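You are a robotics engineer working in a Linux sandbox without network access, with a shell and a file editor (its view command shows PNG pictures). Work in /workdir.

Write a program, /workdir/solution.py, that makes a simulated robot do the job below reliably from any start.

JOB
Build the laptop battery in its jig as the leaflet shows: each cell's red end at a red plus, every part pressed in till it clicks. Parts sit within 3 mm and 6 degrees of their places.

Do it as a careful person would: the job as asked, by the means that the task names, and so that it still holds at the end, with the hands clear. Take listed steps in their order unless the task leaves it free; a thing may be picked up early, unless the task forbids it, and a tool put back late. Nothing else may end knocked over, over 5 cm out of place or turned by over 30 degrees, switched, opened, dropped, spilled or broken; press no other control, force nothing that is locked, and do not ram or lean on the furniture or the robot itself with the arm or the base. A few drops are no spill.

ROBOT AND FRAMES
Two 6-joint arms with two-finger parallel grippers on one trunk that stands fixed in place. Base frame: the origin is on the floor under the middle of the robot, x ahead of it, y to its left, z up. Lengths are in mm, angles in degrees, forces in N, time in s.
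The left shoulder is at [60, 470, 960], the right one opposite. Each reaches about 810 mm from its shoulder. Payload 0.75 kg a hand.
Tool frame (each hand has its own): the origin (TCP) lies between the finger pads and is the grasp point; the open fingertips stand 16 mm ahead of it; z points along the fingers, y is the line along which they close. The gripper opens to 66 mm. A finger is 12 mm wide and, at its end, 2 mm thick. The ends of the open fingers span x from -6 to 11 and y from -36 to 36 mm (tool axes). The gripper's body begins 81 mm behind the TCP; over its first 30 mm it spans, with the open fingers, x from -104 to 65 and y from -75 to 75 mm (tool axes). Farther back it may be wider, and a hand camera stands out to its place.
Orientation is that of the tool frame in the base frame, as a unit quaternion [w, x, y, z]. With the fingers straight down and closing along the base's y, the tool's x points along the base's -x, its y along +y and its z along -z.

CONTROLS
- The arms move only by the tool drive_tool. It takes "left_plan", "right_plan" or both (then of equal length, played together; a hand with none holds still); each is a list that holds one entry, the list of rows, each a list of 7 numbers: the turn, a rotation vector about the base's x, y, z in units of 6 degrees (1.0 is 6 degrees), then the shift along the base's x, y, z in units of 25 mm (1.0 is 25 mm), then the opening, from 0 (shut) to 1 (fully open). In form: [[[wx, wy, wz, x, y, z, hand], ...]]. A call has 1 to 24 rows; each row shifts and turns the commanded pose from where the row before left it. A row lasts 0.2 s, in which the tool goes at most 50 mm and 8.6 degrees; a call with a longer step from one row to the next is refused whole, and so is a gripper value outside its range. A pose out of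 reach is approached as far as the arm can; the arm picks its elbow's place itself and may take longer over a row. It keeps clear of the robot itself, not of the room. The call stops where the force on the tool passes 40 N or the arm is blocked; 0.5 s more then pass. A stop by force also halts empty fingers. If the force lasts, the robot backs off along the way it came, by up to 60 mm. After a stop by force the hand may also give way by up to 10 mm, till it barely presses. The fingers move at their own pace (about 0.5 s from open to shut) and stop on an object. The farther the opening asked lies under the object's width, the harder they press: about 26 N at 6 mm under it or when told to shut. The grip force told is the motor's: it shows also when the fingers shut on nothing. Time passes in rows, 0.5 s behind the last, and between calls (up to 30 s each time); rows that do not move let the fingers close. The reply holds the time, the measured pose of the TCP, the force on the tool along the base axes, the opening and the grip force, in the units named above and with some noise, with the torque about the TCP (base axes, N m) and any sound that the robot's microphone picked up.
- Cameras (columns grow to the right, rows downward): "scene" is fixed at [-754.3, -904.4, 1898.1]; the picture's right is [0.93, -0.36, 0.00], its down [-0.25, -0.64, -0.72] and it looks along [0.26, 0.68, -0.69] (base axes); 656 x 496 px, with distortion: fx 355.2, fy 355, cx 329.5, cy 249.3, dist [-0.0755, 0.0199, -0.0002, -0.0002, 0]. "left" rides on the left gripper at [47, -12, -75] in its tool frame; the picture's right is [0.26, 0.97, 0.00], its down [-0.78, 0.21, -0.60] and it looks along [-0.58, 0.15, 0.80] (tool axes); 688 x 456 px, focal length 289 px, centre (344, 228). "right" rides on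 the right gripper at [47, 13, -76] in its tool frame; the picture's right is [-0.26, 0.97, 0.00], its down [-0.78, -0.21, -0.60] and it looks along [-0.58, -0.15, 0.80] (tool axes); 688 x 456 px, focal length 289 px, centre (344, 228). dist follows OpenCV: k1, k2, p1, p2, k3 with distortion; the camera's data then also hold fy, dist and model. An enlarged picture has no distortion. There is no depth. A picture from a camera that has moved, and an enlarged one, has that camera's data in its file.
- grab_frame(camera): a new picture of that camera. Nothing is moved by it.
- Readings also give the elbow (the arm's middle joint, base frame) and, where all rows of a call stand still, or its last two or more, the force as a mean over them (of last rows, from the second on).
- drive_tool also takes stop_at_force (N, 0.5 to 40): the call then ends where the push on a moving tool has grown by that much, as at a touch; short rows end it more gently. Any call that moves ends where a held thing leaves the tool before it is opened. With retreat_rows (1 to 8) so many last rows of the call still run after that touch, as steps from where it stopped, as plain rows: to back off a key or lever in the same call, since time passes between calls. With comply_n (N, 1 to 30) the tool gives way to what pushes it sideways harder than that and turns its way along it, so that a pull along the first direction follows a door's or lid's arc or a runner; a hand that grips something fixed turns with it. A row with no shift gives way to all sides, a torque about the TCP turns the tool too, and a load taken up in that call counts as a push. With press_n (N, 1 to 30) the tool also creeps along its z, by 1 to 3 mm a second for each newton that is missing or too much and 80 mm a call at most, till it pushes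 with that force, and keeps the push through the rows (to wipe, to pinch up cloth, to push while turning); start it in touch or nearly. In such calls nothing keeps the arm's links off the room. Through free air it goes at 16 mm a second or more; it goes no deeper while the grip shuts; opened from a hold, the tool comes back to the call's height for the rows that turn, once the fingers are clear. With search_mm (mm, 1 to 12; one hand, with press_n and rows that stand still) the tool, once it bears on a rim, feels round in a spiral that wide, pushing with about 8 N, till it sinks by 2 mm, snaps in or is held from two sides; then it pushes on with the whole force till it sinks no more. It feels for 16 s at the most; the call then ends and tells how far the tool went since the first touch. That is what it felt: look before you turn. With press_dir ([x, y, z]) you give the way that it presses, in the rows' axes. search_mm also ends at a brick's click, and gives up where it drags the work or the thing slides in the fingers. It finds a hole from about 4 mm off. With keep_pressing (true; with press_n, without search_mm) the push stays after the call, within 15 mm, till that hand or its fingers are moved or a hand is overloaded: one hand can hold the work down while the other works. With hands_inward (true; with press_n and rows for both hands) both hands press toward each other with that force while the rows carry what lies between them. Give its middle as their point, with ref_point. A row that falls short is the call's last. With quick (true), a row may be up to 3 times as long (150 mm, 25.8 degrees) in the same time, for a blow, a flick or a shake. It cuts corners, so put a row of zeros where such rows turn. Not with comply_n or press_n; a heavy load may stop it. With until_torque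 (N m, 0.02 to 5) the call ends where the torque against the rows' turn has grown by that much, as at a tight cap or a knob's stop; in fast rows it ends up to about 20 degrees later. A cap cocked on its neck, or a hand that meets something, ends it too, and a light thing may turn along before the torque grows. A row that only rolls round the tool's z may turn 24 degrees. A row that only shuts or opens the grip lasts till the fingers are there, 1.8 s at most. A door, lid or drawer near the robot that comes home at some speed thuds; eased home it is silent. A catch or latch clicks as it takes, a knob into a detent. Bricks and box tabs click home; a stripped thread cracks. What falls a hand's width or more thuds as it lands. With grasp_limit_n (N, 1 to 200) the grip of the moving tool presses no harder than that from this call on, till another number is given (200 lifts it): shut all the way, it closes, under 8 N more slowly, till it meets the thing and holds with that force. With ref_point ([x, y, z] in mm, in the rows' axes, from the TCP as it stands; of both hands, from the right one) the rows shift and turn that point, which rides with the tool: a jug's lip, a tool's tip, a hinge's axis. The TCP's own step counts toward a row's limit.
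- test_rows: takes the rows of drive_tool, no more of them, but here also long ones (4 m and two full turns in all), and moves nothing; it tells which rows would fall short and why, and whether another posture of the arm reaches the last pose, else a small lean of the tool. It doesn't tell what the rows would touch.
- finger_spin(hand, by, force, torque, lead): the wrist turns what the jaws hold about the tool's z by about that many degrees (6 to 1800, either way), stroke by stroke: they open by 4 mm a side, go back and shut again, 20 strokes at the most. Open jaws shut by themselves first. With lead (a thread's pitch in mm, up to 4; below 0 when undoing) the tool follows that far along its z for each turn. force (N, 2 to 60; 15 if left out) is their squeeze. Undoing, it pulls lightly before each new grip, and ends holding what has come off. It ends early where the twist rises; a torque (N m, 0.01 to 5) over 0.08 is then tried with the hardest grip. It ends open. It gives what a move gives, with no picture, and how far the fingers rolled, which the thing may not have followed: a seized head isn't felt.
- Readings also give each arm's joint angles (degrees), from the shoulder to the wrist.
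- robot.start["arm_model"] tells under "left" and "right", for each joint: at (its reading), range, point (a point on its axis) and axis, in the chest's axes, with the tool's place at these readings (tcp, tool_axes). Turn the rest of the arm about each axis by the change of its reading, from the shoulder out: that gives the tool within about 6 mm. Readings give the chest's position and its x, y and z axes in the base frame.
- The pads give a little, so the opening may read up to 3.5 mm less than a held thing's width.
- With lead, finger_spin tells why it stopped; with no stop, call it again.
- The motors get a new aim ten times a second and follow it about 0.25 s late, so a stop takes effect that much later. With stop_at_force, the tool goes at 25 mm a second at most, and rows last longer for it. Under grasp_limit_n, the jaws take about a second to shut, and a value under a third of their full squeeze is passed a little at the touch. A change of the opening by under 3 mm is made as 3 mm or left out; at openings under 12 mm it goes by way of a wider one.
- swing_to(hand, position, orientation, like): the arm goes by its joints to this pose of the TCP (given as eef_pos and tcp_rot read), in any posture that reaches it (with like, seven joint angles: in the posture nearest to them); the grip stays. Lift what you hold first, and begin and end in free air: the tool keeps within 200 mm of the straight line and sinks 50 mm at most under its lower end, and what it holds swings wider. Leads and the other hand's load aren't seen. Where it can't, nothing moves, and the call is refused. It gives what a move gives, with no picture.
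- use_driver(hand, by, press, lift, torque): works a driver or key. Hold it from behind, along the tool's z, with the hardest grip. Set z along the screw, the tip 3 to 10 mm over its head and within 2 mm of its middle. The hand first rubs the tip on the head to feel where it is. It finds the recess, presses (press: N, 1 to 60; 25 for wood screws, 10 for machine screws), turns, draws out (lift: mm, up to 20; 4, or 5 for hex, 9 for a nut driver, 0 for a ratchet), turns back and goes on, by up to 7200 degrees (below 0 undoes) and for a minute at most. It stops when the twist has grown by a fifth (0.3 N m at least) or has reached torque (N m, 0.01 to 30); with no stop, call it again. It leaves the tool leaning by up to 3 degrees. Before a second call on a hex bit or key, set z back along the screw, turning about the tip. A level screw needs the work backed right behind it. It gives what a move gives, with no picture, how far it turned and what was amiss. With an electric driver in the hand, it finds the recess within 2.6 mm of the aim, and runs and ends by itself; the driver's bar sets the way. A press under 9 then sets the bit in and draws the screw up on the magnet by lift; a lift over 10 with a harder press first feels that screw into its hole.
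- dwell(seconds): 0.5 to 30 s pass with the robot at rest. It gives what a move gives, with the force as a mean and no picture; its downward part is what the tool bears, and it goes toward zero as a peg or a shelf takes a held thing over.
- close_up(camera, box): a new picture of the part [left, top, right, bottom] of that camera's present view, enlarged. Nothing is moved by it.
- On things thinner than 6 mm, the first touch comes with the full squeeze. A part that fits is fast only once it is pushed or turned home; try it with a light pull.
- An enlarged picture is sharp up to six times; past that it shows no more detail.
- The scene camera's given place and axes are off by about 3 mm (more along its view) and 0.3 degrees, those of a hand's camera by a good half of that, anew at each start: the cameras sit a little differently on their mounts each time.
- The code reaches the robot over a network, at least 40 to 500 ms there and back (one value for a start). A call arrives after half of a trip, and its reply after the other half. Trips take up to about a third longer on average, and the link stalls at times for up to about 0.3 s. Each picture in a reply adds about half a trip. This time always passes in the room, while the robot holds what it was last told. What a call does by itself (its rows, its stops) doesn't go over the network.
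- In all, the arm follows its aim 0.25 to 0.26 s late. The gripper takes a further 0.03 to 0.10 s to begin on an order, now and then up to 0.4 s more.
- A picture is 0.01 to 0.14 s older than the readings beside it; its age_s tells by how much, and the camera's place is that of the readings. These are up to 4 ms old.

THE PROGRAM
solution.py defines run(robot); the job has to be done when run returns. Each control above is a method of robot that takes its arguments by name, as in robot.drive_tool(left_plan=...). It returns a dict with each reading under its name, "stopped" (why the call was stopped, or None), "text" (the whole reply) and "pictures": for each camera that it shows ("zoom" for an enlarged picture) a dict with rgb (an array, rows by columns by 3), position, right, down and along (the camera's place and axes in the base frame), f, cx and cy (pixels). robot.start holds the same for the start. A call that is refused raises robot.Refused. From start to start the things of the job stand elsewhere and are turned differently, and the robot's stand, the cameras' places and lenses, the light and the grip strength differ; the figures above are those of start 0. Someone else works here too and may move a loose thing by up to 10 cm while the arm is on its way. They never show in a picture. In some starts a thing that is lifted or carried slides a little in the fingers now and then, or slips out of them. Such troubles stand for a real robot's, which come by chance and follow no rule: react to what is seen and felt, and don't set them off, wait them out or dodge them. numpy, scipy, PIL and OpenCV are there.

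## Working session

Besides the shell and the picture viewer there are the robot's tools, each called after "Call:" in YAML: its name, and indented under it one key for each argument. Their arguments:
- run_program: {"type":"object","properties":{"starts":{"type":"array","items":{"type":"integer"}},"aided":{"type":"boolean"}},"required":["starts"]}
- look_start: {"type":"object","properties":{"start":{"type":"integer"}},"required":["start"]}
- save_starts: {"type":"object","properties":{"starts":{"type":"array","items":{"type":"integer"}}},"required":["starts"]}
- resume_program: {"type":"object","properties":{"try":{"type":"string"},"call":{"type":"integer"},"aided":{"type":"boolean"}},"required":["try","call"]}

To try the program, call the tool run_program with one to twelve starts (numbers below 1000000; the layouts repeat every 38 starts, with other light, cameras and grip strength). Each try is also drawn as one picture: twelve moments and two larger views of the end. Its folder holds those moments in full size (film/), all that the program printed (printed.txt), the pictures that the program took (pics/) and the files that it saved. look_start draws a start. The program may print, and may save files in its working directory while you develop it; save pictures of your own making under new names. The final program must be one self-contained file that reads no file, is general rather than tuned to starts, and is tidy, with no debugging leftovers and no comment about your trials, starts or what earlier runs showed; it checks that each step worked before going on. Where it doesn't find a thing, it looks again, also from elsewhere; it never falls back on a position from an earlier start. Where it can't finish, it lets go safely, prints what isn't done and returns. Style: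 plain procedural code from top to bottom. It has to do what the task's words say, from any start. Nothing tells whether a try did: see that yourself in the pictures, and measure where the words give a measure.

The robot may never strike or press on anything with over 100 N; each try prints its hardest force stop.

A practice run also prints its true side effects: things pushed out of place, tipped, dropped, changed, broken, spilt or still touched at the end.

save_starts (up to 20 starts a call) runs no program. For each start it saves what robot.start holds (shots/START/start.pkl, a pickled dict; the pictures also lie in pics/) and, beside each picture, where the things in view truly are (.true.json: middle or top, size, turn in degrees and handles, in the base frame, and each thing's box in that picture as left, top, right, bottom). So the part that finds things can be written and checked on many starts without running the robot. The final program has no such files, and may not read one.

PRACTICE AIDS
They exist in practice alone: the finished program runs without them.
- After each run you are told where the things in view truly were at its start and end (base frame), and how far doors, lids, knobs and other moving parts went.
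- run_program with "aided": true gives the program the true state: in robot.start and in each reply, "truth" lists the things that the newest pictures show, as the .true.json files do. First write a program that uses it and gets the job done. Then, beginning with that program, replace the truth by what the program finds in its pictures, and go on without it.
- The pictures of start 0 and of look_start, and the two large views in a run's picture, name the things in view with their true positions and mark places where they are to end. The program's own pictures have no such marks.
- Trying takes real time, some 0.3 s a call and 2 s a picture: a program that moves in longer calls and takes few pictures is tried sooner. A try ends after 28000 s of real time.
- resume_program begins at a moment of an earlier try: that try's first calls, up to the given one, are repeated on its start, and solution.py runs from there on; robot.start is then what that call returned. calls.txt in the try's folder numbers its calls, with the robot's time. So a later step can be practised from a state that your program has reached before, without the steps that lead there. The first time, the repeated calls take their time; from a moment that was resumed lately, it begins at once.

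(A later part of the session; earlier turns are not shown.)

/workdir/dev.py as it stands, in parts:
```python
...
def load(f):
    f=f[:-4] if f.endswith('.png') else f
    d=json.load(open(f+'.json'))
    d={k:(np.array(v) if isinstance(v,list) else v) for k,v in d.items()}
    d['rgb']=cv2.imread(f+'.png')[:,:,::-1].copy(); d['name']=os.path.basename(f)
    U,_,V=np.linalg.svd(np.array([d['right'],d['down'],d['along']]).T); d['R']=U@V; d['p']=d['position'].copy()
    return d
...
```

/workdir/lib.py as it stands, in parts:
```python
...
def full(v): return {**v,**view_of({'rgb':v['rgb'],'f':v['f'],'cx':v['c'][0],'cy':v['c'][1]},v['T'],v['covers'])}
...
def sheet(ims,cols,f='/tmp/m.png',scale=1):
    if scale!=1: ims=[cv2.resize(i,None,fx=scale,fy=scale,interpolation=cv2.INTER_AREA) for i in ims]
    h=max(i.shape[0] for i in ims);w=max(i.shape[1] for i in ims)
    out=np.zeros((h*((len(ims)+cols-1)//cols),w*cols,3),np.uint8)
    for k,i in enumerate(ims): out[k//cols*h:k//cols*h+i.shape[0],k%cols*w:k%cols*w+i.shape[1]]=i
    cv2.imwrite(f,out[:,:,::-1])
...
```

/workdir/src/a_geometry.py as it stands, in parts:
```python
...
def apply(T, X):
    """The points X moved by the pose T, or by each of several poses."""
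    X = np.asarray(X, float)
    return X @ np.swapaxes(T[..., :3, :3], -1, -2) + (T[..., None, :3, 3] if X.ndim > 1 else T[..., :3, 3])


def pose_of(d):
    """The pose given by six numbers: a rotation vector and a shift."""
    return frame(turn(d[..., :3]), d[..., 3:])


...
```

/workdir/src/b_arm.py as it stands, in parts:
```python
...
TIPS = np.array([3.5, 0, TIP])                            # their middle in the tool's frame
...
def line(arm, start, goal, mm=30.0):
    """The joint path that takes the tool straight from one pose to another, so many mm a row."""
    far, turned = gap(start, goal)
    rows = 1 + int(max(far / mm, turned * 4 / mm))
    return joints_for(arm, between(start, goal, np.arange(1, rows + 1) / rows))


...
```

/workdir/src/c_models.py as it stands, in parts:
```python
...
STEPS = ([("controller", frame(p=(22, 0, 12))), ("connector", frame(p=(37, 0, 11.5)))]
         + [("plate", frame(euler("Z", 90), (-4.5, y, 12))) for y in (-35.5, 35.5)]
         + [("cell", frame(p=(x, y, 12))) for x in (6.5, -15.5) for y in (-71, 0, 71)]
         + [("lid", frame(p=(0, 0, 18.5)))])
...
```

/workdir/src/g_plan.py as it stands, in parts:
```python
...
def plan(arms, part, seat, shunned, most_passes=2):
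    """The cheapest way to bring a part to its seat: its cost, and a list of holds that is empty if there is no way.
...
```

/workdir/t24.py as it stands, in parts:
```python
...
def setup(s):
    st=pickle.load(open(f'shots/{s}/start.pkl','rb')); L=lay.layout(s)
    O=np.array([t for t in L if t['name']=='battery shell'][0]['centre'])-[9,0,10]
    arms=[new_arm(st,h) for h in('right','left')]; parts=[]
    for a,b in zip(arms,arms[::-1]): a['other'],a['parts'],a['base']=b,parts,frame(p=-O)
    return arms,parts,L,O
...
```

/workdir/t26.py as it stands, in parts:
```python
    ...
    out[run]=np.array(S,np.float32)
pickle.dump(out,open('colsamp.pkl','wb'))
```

```bash
cd /workdir && export OMP_NUM_THREADS=1 OPENBLAS_NUM_THREADS=1 && cat > t27.py <<'EOF'
from lib import *
D=pickle.load(open('colsamp.pkl','rb'))
for run,S in D.items():
    s=run+' '
    for h in (0,1):
        for c in (20,21):
            a=S[(S[:,1]==h)&(S[:,3]==c)][:,4:]; s+=' %s %.2f %.2f %3.0f |'%('bm'[c-20],np.median(a[:,0]/a[:,1]),np.median(a[:,2]/a[:,1]),np.median(a[:,1]))
    print(s)
S=np.vstack(list(D.values()))
def scat(S,norm=None):
    im=np.full((800,800,3),255,np.uint8)
    PAL={0:(0,200,0),1:(255,0,0),2:(255,150,0),3:(0,0,255),4:(200,200,0),5:(60,60,60),20:(0,200,255),21:(150,0,150)}
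    S=S[np.random.default_rng(0).permutation(len(S))]
    S=S[(S[:,3]<20)|(np.random.default_rng(1).random(len(S))<.2)]
    u=(np.log(S[:,4]/S[:,5])*400+400).astype(int).clip(0,799); v=(400-np.log(S[:,6]/S[:,5])*500).astype(int).clip(0,799)
    for t in np.arange(.4,2.1,.1):
        x=int(np.log(t)*400+400); y=int(400-np.log(t)*500); cv2.line(im,(x,0),(x,800),(225,225,225)); cv2.line(im,(0,y),(800,y),(225,225,225))
        cv2.putText(im,'%.1f'%t,(x-8,795),0,.3,(0,0,0)); cv2.putText(im,'%.1f'%t,(2,y+3),0,.3,(0,0,0))
    for c,x,y in zip(S[:,3].astype(int),u,v): im[y,x]=PAL[c]
    return im
N=[]
for run,S_ in D.items():
    S_=S_.copy()
    for h in (0,1):
        m=S_[:,1]==h; a=S_[m&(S_[:,3]==20)][:,4:]
        S_[m,4]*=.83/np.median(a[:,0]/a[:,1]); S_[m,6]*=1.08/np.median(a[:,2]/a[:,1])
    N.append(S_)
sheet([scat(S),scat(np.vstack(N))],2)
EOF
python t27.py
```

```text
030_start1  b 0.86 1.08 213 | m 0.79 0.80 167 | b 0.86 1.08 205 | m 0.81 0.78 170 |
030_start10  b 0.83 1.09 198 | m 0.79 0.80 165 | b 0.84 1.07 226 | m 0.80 0.81 181 |
030_start11  b 0.83 1.13 202 | m 0.78 0.84 171 | b 0.82 1.12 207 | m 0.78 0.82 165 |
030_start12  b 0.80 1.12 179 | m 0.76 0.82 146 | b 0.82 1.12 185 | m 0.79 0.81 145 |
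030_start14  b 0.82 1.08 189 | m 0.76 0.79 150 | b 0.82 1.07 194 | m 0.75 0.77 148 |
030_start15  b 0.82 1.11 190 | m 0.76 0.80 158 | b 0.81 1.07 205 | m 0.77 0.78 164 |
030_start16  b 0.81 1.09 181 | m 0.76 0.78 139 | b 0.81 1.09 181 | m 0.75 0.78 141 |
030_start2  b 0.82 1.11 204 | m 0.77 0.82 159 | b 0.85 1.12 208 | m 0.79 0.82 162 |
030_start4  b 0.79 1.16 181 | m 0.74 0.86 151 | b 0.80 1.16 184 | m 0.75 0.85 151 |
030_start5  b 0.79 1.12 190 | m 0.76 0.80 161 | b 0.82 1.08 203 | m 0.78 0.78 169 |
030_start6  b 0.80 1.11 203 | m 0.76 0.81 163 | b 0.83 1.07 202 | m 0.79 0.79 160 |
030_start8  b 0.86 1.07 213 | m 0.81 0.78 169 | b 0.86 1.07 211 | m 0.82 0.77 171 |
031_start13  b 0.80 1.15 169 | m 0.74 0.82 140 | b 0.81 1.12 170 | m 0.75 0.80 135 |
031_start17  b 0.79 1.11 218 | m 0.71 0.84 177 | b 0.79 1.12 199 | m 0.74 0.83 151 |
031_start18  b 0.78 1.12 200 | m 0.72 0.83 167 | b 0.79 1.11 194 | m 0.76 0.82 167 |
031_start19  b 0.86 1.09 205 | m 0.81 0.79 167 | b 0.85 1.08 199 | m 0.81 0.80 173 |
031_start38  b 0.83 1.10 169 | m 0.79 0.79 135 | b 0.84 1.09 175 | m 0.80 0.79 152 |
031_start41  b 0.80 1.09 181 | m 0.76 0.79 151 | b 0.83 1.07 171 | m 0.79 0.78 159 |
031_start45  b 0.79 1.12 194 | m 0.74 0.82 153 | b 0.78 1.13 180 | m 0.71 0.83 147 |
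031_start46  b 0.80 1.09 191 | m 0.75 0.79 159 | b 0.79 1.11 200 | m 0.75 0.80 166 |
031_start47  b 0.83 1.07 198 | m 0.79 0.79 167 | b 0.82 1.06 202 | m 0.79 0.79 177 |
031_start51  b 0.80 1.10 207 | m 0.74 0.80 165 | b 0.79 1.11 198 | m 0.75 0.80 155 |
031_start57  b 0.82 1.13 203 | m 0.76 0.84 159 | b 0.82 1.13 176 | m 0.78 0.83 150 |
031_start8  b 0.86 1.07 213 | m 0.82 0.79 177 | b 0.86 1.07 210 | m 0.83 0.78 178 |
```

View /tmp/m.png

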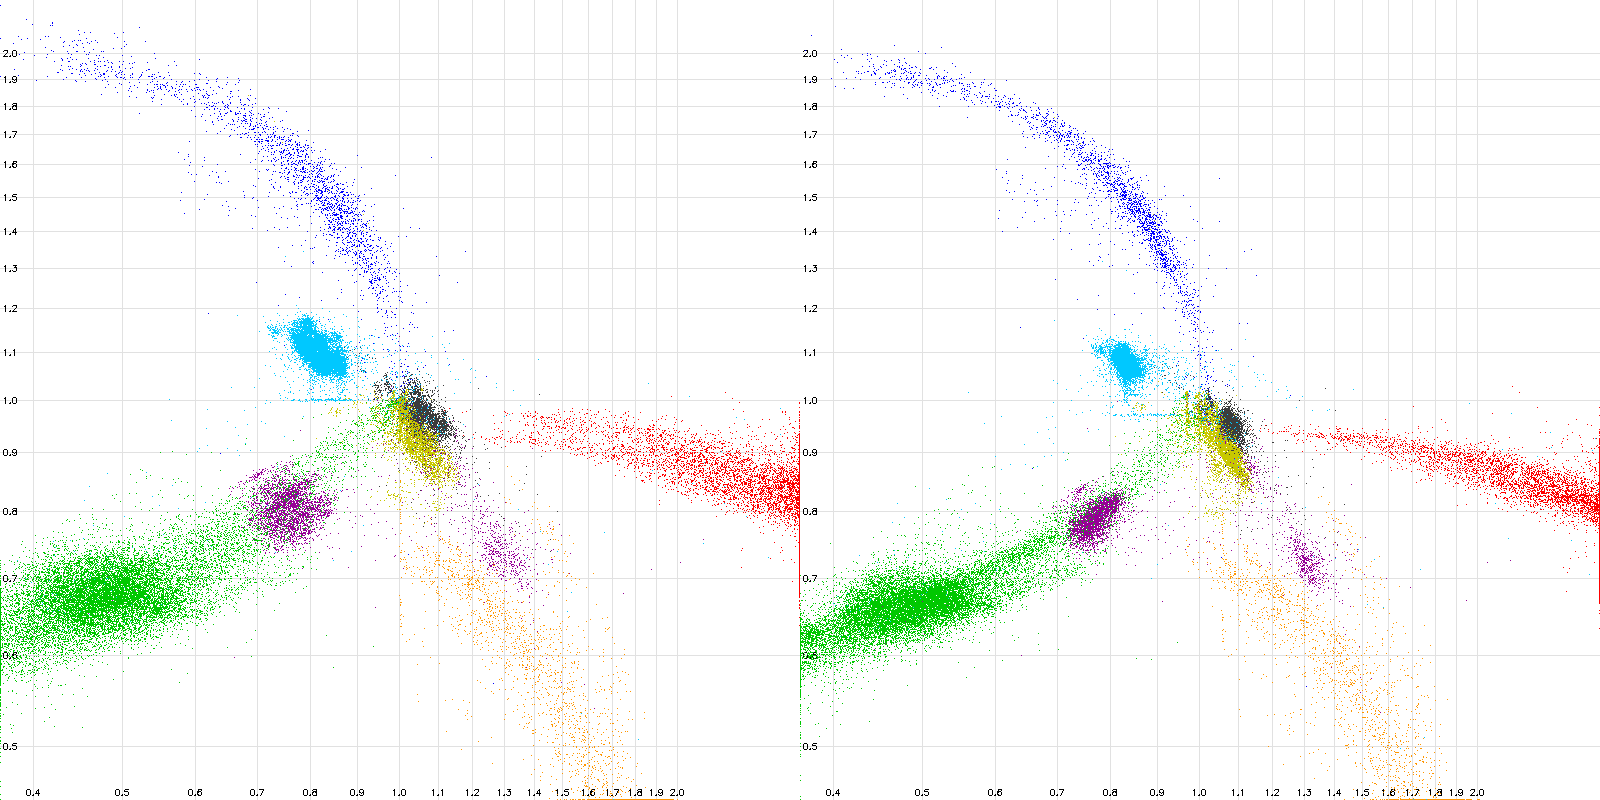

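```bash
cd /workdir && export OMP_NUM_THREADS=1 OPENBLAS_NUM_THREADS=1 && python - <<'EOF'
import pickle,numpy as np
np.set_printoptions(precision=3,suppress=True,linewidth=200)
D=pickle.load(open('colsamp.pkl','rb'))
for run in list(D)[::3]:
    S=D[run]
    for h in (0,1):
        a=S[(S[:,1]==h)&(S[:,3]==20)]; M=[]
        for n in np.unique(a[:,0]):
            b=a[a[:,0]==n][:,4:]
            if len(b)>8: M.append((np.median(b[:,0]/b[:,1]),np.median(b[:,2]/b[:,1]),np.median(b[:,1])))
        M=np.array(M); print(run,h,len(M),np.percentile(M,[2,50,98],axis=0).T.ravel())
EOF
for s in 18 38; do awk '/=========/{n++} n==3' runs/031_start$s/trace.txt | grep -v -E "settle|  look |shell share" | cut -c1-220 | head -50; done
```

```text
030_start1 0 49 [  0.808   0.86    0.866   1.063   1.075   1.099 161.286 216.149 236.481]
030_start1 1 38 [  0.847   0.858   0.864   1.057   1.075   1.085 162.758 203.176 237.902]
030_start12 0 54 [  0.791   0.799   0.828   1.118   1.123   1.131 153.738 180.501 202.423]
030_start12 1 26 [  0.819   0.823   0.827   1.117   1.121   1.126 165.241 186.708 205.699]
030_start16 0 50 [  0.804   0.809   0.845   1.061   1.09    1.095 155.46  180.945 206.079]
030_start16 1 36 [  0.803   0.806   0.812   1.087   1.092   1.096 152.892 184.263 207.947]
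030_start5 0 70 [  0.775   0.786   0.818   1.072   1.118   1.125 160.067 191.57  233.179]
030_start5 1 9 [  0.797   0.815   0.818   1.073   1.079   1.088 145.827 201.78  229.13 ]
031_start13 0 58 [  0.782   0.798   0.813   1.111   1.151   1.158 134.111 168.838 191.087]
031_start13 1 33 [  0.799   0.806   0.814   1.108   1.115   1.121 147.239 168.47  198.187]
031_start19 0 55 [  0.847   0.861   0.869   1.07    1.09    1.102 165.024 207.861 240.93 ]
031_start19 1 28 [  0.836   0.849   0.854   1.079   1.084   1.1   154.817 196.953 231.418]
031_start45 0 52 [  0.771   0.785   0.822   1.014   1.122   1.144 153.764 195.244 227.748]
031_start45 1 41 [  0.768   0.781   0.889   1.072   1.132   1.149 154.284 179.605 213.004]
031_start51 0 52 [  0.785   0.797   0.803   1.061   1.096   1.112 172.694 211.717 244.083]
031_start51 1 38 [  0.776   0.789   0.794   1.103   1.108   1.117 147.63  199.268 227.774]
261 ========= plate [ -4.5 -35.5  12. ] cpu 55 t 623.0
263    seen plate share 0.81 seen 126 sur 0.4 paint 0.69/1.00 [  -2.32    2.6    90.1   -40.07 -225.8     8.92] true [-40, -225, 9] -90.0/0
265    seen plate share 0.83 seen 222 sur 0.1 paint 0.81/1.00 [  -2.93    3.26   90.24  -40.01 -225.8     9.28] true [-40, -225, 9] -90.0/0
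265 off 263.81104185621035 False False 0
265 PLAN plate [ -40.01 -225.8     9.28] inf r w4 tip[0, -18, -1] a[0.0, 1.0, 0.0]
265 PLAN plate [ -39.78 -275.8     9.28] inf r w4 tip[0, -18, -1] a[0.0, 1.0, 0.0]
265 PLAN plate [ -39.66 -300.8     9.28] inf r w4 tip[0, -18, -1] a[0.0, 1.0, 0.0]
275      touch [ -40.02 -188.87    8.13] tip [ -39.87 -188.98    7.95] F [0.3 2.  3.5]
275 draw [ -40.01 -223.8     9.28] [  0.34 -75.     0.  ] True
278 drawn [ -39.66 -300.8     9.28] [ -45.32 -288.39    1.26] [ -39.54 -293.87    8.13] [ 7.49  5.14 -3.64]
282    seen plate share 0.00 seen 0 sur 0.0 paint 0.33/0.21 [   7.74    9.87   73.23  -47.88 -330.17    5.23] true [-40, -225, 9] -90.0/0
284    seen plate share 0.60 seen 25 sur 0.1 paint 0.61/0.96 [ -65.83   70.48   67.52  -41.11 -223.73    2.03] true [-40, -225, 9] -90.0/0
284 off 263.30940043046365 False False 0
284 PLAN plate [ -41.11 -223.73    2.03] 4.5 r w42 tip[1, 0, 0] a[1.0, -0.0, -0.0] | l w4 tip[0, 4, 3] a[0.0, 0.3, -1.0] @[-141, -110, 65]
288    pick share 0.57 seen 99 sur 3.7 paint 0.20/1.00 [ -40.02 -223.21    3.39] true [-40, -225, 9] -90.0/0
296    held first_grasp share 0.35 seen 167 sur 2.0 paint -0.33/0.74 w 42.9 d [-0.05  3.57  0.35] [0.37 0.25 0.1 ] at [ -39.89 -222.99   33.83] true [-40, -225, 40] -90.0/0
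296    held grasp share 0.52 seen 174 sur 5.2 paint -0.21/0.77 w 42.9 d [-0.74 21.66 -0.59] [-1.82  0.76  0.12] at [ -39.4  -225.16   33.5 ] true [-40, -225, 40] -90.0/0
296    held grasp share 0.79 seen 210 sur 5.6 paint 0.11/0.74 w 42.9 d [ 1.26 65.1   1.45] [ 0.57  0.55 -2.81] at [ -39.53 -223.19   36.74] true [-40, -225, 40] -90.0/0
296 PLAN plate [ -39.53 -223.19   36.74] inf r w42 tip[2, 0, -4] a[0.4, -0.0, -0.9]
299 put down [ -70.6  -274.38   18.07] [ -70.55 -274.63   18.32]
304    seen plate share 0.63 seen 115 sur 0.0 paint 0.85/0.96 [ -69.26   69.08   69.97  -71.3  -274.89    1.62] true [-71, -275, 2] 137.0/90
306    seen plate share 0.61 seen 249 sur 0.3 paint 0.92/1.00 [ -68.65   68.08   70.16  -71.19 -274.72    2.3 ] true [-71, -275, 2] 137.0/90
306 off 317.61618532353714 False False 0
306 PLAN plate [ -71.19 -274.72    2.3 ] 4.5 r w42 tip[1, 0, 0] a[1.0, -0.0, -0.0] | l w4 tip[0, 4, 3] a[0.0, 0.3, -1.0] @[-71, -110, 65]
309    pick share 0.64 seen 143 sur 0.1 paint 0.87/1.00 [ -71.2  -274.6     2.19] true [-71, -275, 2] 137.0/90
323    held first_grasp share 0.47 seen 169 sur 0.5 paint 0.81/0.74 w 42.9 d [-0.41  2.    0.21] [0.04 0.01 0.06] at [ -68.88 -275.45   32.8 ] true [-69, -275, 33] -169.0/90
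323    held grasp share 0.52 seen 168 sur 0.0 paint 0.77/0.74 w 42.9 d [-0.17  0.76  0.58] [ 0.08 -0.02  0.16] at [ -68.91 -275.41   32.7 ] true [-69, -275, 33] -169.0/90
323    held grasp share 0.53 seen 167 sur 0.0 paint 0.78/0.75 w 42.9 d [-0.12 -0.28  0.55] [ 0.04 -0.04  0.3 ] at [ -68.92 -275.44   32.55] true [-69, -275, 33] -169.0/90
323 PLAN plate [ -68.89 -275.49   32.86] 4.1 r w42 tip[2, 0, 0] a[1.0, -0.0, -0.0] | l w4 tip[0, -4, 3] a[-0.0, -0.3, -1.0] @[-141, -110, 65]
326    held first_grasp share 0.64 seen 166 sur 6.9 paint 0.53/0.74 w 42.9 d [-0.35 -7.5   0.23] [ 0.59  0.02 -0.25] at [-140.85 -109.02   66.89] true [-141, -109, 66] -46.0/63
326    held grasp share 0.73 seen 166 sur 2.7 paint 0.52/0.74 w 42.9 d [  1.28 -18.58   0.88] [ 0.28 -0.08  0.01] at [-141.22 -109.08   66.71] true [-141, -109, 66] -46.0/63
326    held grasp share 0.71 seen 167 sur 1.0 paint 0.52/0.74 w 42.9 d [  2.58 -19.96   1.2 ] [ 0.3  -0.09 -0.11] at [-141.15 -109.14   66.78] true [-141, -109, 66] -46.0/63
332    offer share 0.81 seen 127 sur 3.2 paint 0.41/0.95 [ 0.02  0.43 -0.86  2.46 -0.47 -0.09] [-142.84 -108.13   65.04] true [-141, -109, 66] -46.0/63
334    offer share 0.78 seen 156 sur 5.7 paint 0.31/0.89 [ 0.15  1.26 -0.98  2.69 -1.72 -0.06] [-142.27 -107.9    63.93] true [-141, -109, 66] -46.0/63
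337        refused [-53.37  43.86  89.88 -93.57  39.17 161.94]
343        refused [-53.91  45.41  87.92 -93.64  38.62 161.33]
350    held first_grasp share 0.95 seen 111 sur 1.3 paint 0.36/0.32 w 2.6 d [2.24 0.37 0.26] [ 0.14 -0.27  0.05] at [-141.01 -109.41   65.46] true [-142, -110, 65] -30.0/72
350 PLAN plate [-141.01 -109.41   65.46] 0.0 l w4 tip[0, -5, 4] a[-0.0, -0.2, -1.0]
353    held first_grasp share 0.91 seen 107 sur 0.8 paint 0.29/0.11 w 2.6 d [1.5  0.63 0.61] [ 0.23 -0.2   0.04] at [-5.2  36.25 43.18] true [-5, 37, 42] -90.0/1
361      lower want [-0.  0.  9.] is [ 0.11 -0.13  0.06  0.17 -0.02  9.23] F [ 1.8 -2.   2.7]
362      lower want [-0.   0.  -1.5] is [-0.05 -0.35  0.29  0.83 -0.15  2.03] F [-0.3 -0.6  5.7]
364    held grasp share 0.82 seen 100 sur 0.1 paint 0.29/0.11 w 2.6 d [1.58 0.6  0.54] [ 0.28 -0.17  0.04] at [-3.72 35.33 14.02] true [-3, 36, 13] -90.0/1
364 in 2.274097759805071
365   !! ['heard: snap'] None left [ 0.82 35.38 17.44] [ 1.2 -4.   8.4]
365      push 5.0 tip [ 0.82 35.38 17.44] F [ 1.2 -4.   8.4]
371    seen plate share 0.73 seen 118 sur 0.6 paint 0.62/0.58 [ 0.31 -0.31 90.11 -4.79 35.41 12.22] true [-4, 36, 12] -90.0/0
371 off 0.2143077480428379 True True 0
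267 ========= plate [ -4.5 -35.5  12. ] cpu 45 t 655.0
273    seen plate share 0.85 seen 143 sur 1.3 paint 0.69/1.00 [  -0.49   -3.31   89.63  -38.92 -224.91    9.74] true [-40, -225, 9] -90.0/0
275    seen plate share 0.84 seen 204 sur 0.9 paint 0.76/1.00 [   0.58   -1.71   90.29  -40.01 -224.87    8.83] true [-40, -225, 9] -90.0/0
275 off 263.0441986859946 False False 0
275 PLAN plate [ -40.01 -224.87    8.83] inf r w4 tip[0, -18, -1] a[0.0, 1.0, 0.0]
275 PLAN plate [ -39.64 -299.87    8.83] inf r w4 tip[0, -18, -1] a[0.0, 1.0, 0.0]
285      touch [ -40.1  -206.87    6.83] tip [ -40.11 -206.93    7.46] F [1.6 2.2 3.6]
285 draw [ -40.02 -222.87    8.83] [  0.37 -75.     0.  ] True
288 drawn [ -39.64 -299.87    8.83] [ -41.75 -291.45    1.73] [ -39.68 -291.87    6.83] [ 7.84  6.33 -4.86]
292    seen plate share 0.00 seen 0 sur 2.2 paint 0.39/0.26 [   1.2     0.43 -104.66  -32.83 -329.41    1.92] true [-40, -230, 11] -90.0/48
294    seen plate share 0.13 seen 39 sur 3.3 paint 0.12/0.57 [  61.73   72.3   -63.11   -9.95 -325.61   -5.91] true [-40, -230, 11] -90.0/48
297    seen plate share 0.55 seen 309 sur 0.0 paint 0.72/1.00 [  12.23   14.5   -88.91  -40.03 -234.14   10.59] true [-40, -230, 11] -90.0/48
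297 off 274.56451306002106 False False 0
297 PLAN plate [ -40.03 -234.14   10.59] inf r w4 tip[0, -18, -1] a[0.0, 1.0, 0.0]
297 PLAN plate [ -40.28 -209.14   10.59] inf r w4 tip[0, -18, -1] a[0.0, 1.0, 0.0]
297 PLAN plate [ -40.54 -184.15   10.59] inf r w4 tip[0, -18, -1] a[0.0, 1.0, 0.0]
297 PLAN plate [ -40.79 -159.15   10.59] inf r w4 tip[0, -18, -1] a[0.0, 1.0, 0.0]
297 PLAN plate [ -40.8  -215.72   10.59] 1.8 l w4 tip[0, -14, 3] a[0.0, 0.7, -0.7]
297 PLAN plate [ -43.75 -194.17   10.59] 1.2 l w4 tip[0, -13, 4] a[0.0, 0.5, -0.9]
297 PLAN plate [ -45.21 -170.12   10.59] 0.6 l w4 tip[0, -10, -1] a[0.0, 0.5, -0.9]
297 PLAN plate [ -39.64 -215.71   10.59] inf r w4 tip[0, -18, -1] a[0.0, 1.0, 0.0]
297 PLAN plate [ -37.12 -194.1    10.59] inf r w4 tip[0, -18, -1] a[0.0, 1.0, 0.0]
297 PLAN plate [ -36.15 -170.03   10.59] inf r w4 tip[0, -18, -1] a[0.0, 1.0, 0.0]
297 PLAN plate [ -43.25 -222.35   10.59] 1.8 l w4 tip[0, -14, 3] a[0.0, 0.7, -0.7]
297 PLAN plate [ -48.9  -202.67   10.59] 1.3 l w4 tip[0, -12, 2] a[0.0, 0.5, -0.9]
297 PLAN plate [ -50.53 -179.09   10.59] 0.8 l w4 tip[0, -7, 2] a[0.0, 0.5, -0.9]
297 PLAN plate [ -37.05 -222.29   10.59] inf r w4 tip[0, -18, -1] a[0.0, 1.0, 0.0]
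297 PLAN plate [ -31.8  -202.5    10.59] inf r w4 tip[0, -18, -1] a[0.0, 1.0, 0.0]
297 PLAN plate [ -30.65 -178.89   10.59] inf r w4 tip[0, -18, -1] a[0.0, 1.0, 0.0]
297 PLAN plate [ -39.78 -259.14   10.59] inf r w4 tip[0, -18, -1] a[0.0, 1.0, 0.0]
297 PLAN plate [ -39.53 -284.14   10.59] inf r w4 tip[0, -18, -1] a[0.0, 1.0, 0.0]
297 PLAN plate [ -39.28 -309.14   10.59] inf r w4 tip[0, -18, -1] a[0.0, 1.0, 0.0]
297 PLAN plate [ -40.43 -252.57   10.59] inf r w4 tip[0, -18, -1] a[0.0, 1.0, 0.0]
297 PLAN plate [ -42.95 -274.19   10.59] inf r w4 tip[0, -18, -1] a[0.0, 1.0, 0.0]
297 PLAN plate [ -43.92 -298.25   10.59] inf r w4 tip[0, -18, -1] a[0.0, 1.0, 0.0]
297 PLAN plate [ -39.27 -252.56   10.59] inf r w4 tip[0, -18, -1] a[0.0, 1.0, 0.0]
297 PLAN plate [ -36.32 -274.12   10.59] inf r w4 tip[0, -18, -1] a[0.0, 1.0, 0.0]
297 PLAN plate [ -34.86 -298.16   10.59] inf r w4 tip[0, -18, -1] a[0.0, 1.0, 0.0]
297 PLAN plate [ -43.02 -246.     10.59] inf r w4 tip[0, -18, -1] a[0.0, 1.0, 0.0]
297 PLAN plate [ -48.27 -265.78   10.59] inf r w4 tip[0, -18, -1] a[0.0, 1.0, 0.0]
297 PLAN plate [ -49.42 -289.4    10.59] inf r w4 tip[0, -18, -1] a[0.0, 1.0, 0.0]
297 PLAN plate [ -36.81 -245.93   10.59] inf r w4 tip[0, -18, -1] a[0.0, 1.0, 0.0]
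297 PLAN plate [ -31.16 -265.61   10.59] inf r w4 tip[0, -18, -1] a[0.0, 1.0, 0.0]
297 PLAN plate [ -29.54 -289.2    10.59] inf r w4 tip[0, -18, -1] a[0.0, 1.0, 0.0]
307      touch [ -47.35 -257.14    9.63] tip [ -48.32 -258.03    8.58] F [ 0.2 -0.9  2.5]
307 draw [ -47.71 -236.22   10.77] [-0.75 75.    0.  ] True
310 drawn [ -45.21 -170.12   10.59] [ -75.39 -128.28    5.26] [ -48.25 -167.15    9.63] [ -9.39 -12.44   2.2 ]
314    seen plate share 0.71 seen 48 sur 0.3 paint 0.67/0.48 [ -82.7    69.41   71.24  -38.85 -216.13    3.97] true [-40, -216, 8] 98.0/90
316    seen plate share 0.72 seen 166 sur 0.0 paint 0.78/0.91 [ -69.67   56.74   80.28  -39.82 -215.69    7.13] true [-40, -216, 8] 98.0/90
316 off 257.4410632731128 False False 0
```

```bash
cd /workdir && export OMP_NUM_THREADS=1 OPENBLAS_NUM_THREADS=1 && cat > t28.py <<'EOF'
from t24 import *
def tr(tag,*a):
    if tag=='plan': print('plan',a[1][0],[ (l['arm']['hand'],np.round(apply(l['grasp'],TIPS)),np.round(l['grasp'][:3,2],1),l.get('meeting',np.eye(4))[:3,3]) for l in a[1][1]])
lib.trace=tr
m0=lib.meeting
def m(*a):
    r=m0(*a); print('   meeting',r[0],np.round(apply(a[2],TIPS)),np.round(a[2][:3,2],1),np.round(apply(a[4],TIPS)),np.round(a[4][:3,2],1)); return r
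lib.meeting=m
for s,d in ((18,[-2.93,3.26,90.24,-40.01,-225.8,9.28]),(0,[0.58,-1.71,90.29,-40.01,-224.87,8.83])):
    arms,parts,L,O=setup(s)
    part={'kind':'plate','T':pose_of(np.array(d)/np.r_[[57.3]*3,1,1,1]),'seated':False,'cov':None}
    parts[:]=[part]+[{'kind':k,'T':T,'seated':True,'cov':None} for k,T in STEPS[:3]]
    plan(arms,part,STEPS[3][1],())
EOF
python t28.py; grep -h "PLAN plate" runs/030*/trace.txt runs/025*/trace.txt | grep "|" | cut -c1-200 | head -20
```

```text
plan 1.7600123492727695 [('right', array([ 0., 14.,  3.]), array([-0. , -0.7, -0.7]), array([0., 0., 0.]))]
plan inf [('right', array([  0., -18.,  -1.]), array([0., 1., 0.]), array([0., 0., 0.]))]
250 PLAN plate [ -39.94 -224.98    8.97] 5.5 r w4 tip[0, -1, 3] a[-0.0, -0.7, -0.7] | l w4 tip[0, -14, 3] a[0.0, 0.7, -0.7] @[-93, -206, 65]
265 PLAN plate [ -39.14 -224.94   39.  ] 5.2 r w4 tip[0, -1, 3] a[0.0, -0.7, -0.7] | l w4 tip[0, -14, 3] a[0.0, 0.7, -0.7] @[-93, -206, 65]
257 PLAN plate [ -40.11 -225.04    9.57] 9.8 l w42 tip[0, 0, 0] a[-0.5, 0.0, -0.9] | r w4 tip[0, 12, -4] a[-0.0, -0.5, 0.9] @[115, -70, 65] | l w4 tip[0, -10, -1] a[0.0, -0.0, -1.0] @[13, -156, 95]
275 PLAN plate [ -40.76 -223.73   34.43] 8.7 l w42 tip[1, 0, 0] a[-0.5, -0.0, -0.9] | r w4 tip[0, 9, -5] a[0.0, -0.7, 0.7] @[115, -70, 65] | l w4 tip[0, -10, -1] a[0.0, -0.0, -1.0] @[81, -64, 65]
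300 PLAN plate [114.73 -71.55  65.95] 3.7 r w4 tip[0, 10, -6] a[0.0, -0.7, 0.7] | l w4 tip[0, -10, -1] a[0.0, 0.0, -1.0] @[82, -65, 65]
262 PLAN plate [ -39.93 -225.05    8.93] 5.2 r w4 tip[0, 11, 1] a[-0.0, -0.3, -1.0] | l w4 tip[0, -5, 2] a[0.0, 0.9, -0.5] @[-67, 20, 65]
283 PLAN plate [ -39.68 -225.17   38.77] 5.0 r w4 tip[0, 11, 1] a[0.0, -0.2, -1.0] | l w4 tip[0, -5, 2] a[0.0, 0.9, -0.5] @[-67, -159, 65]
312 PLAN plate [-8.27 36.86 42.61] 8.1 l w4 tip[1, -4, 2] a[0.1, 0.9, -0.5] | r w4 tip[0, 12, -2] a[0.0, -1.0, 0.3] @[-128, 26, 135] | l w4 tip[0, -10, -1] a[0.0, -0.0, -1.0] @[-136, -159, 65]
338 PLAN plate [-128.2    26.97  132.85] 3.7 r w4 tip[0, 14, -2] a[-0.0, -1.0, 0.2] | l w4 tip[0, -10, -1] a[0.0, 0.0, -1.0] @[-137, 21, 65]
299 PLAN plate [ -40.03 -225.71    9.35] 4.9 r w4 tip[0, -11, 1] a[0.0, 0.3, -1.0] | l w4 tip[0, 12, 3] a[-0.0, -0.9, -0.5] @[-137, 68, 65]
311 PLAN plate [ -40.89 -224.77   40.12] 4.8 r w4 tip[0, -10, 1] a[-0.0, 0.2, -1.0] | l w4 tip[0, 12, 3] a[-0.0, -0.9, -0.5] @[-138, -112, 65]
```

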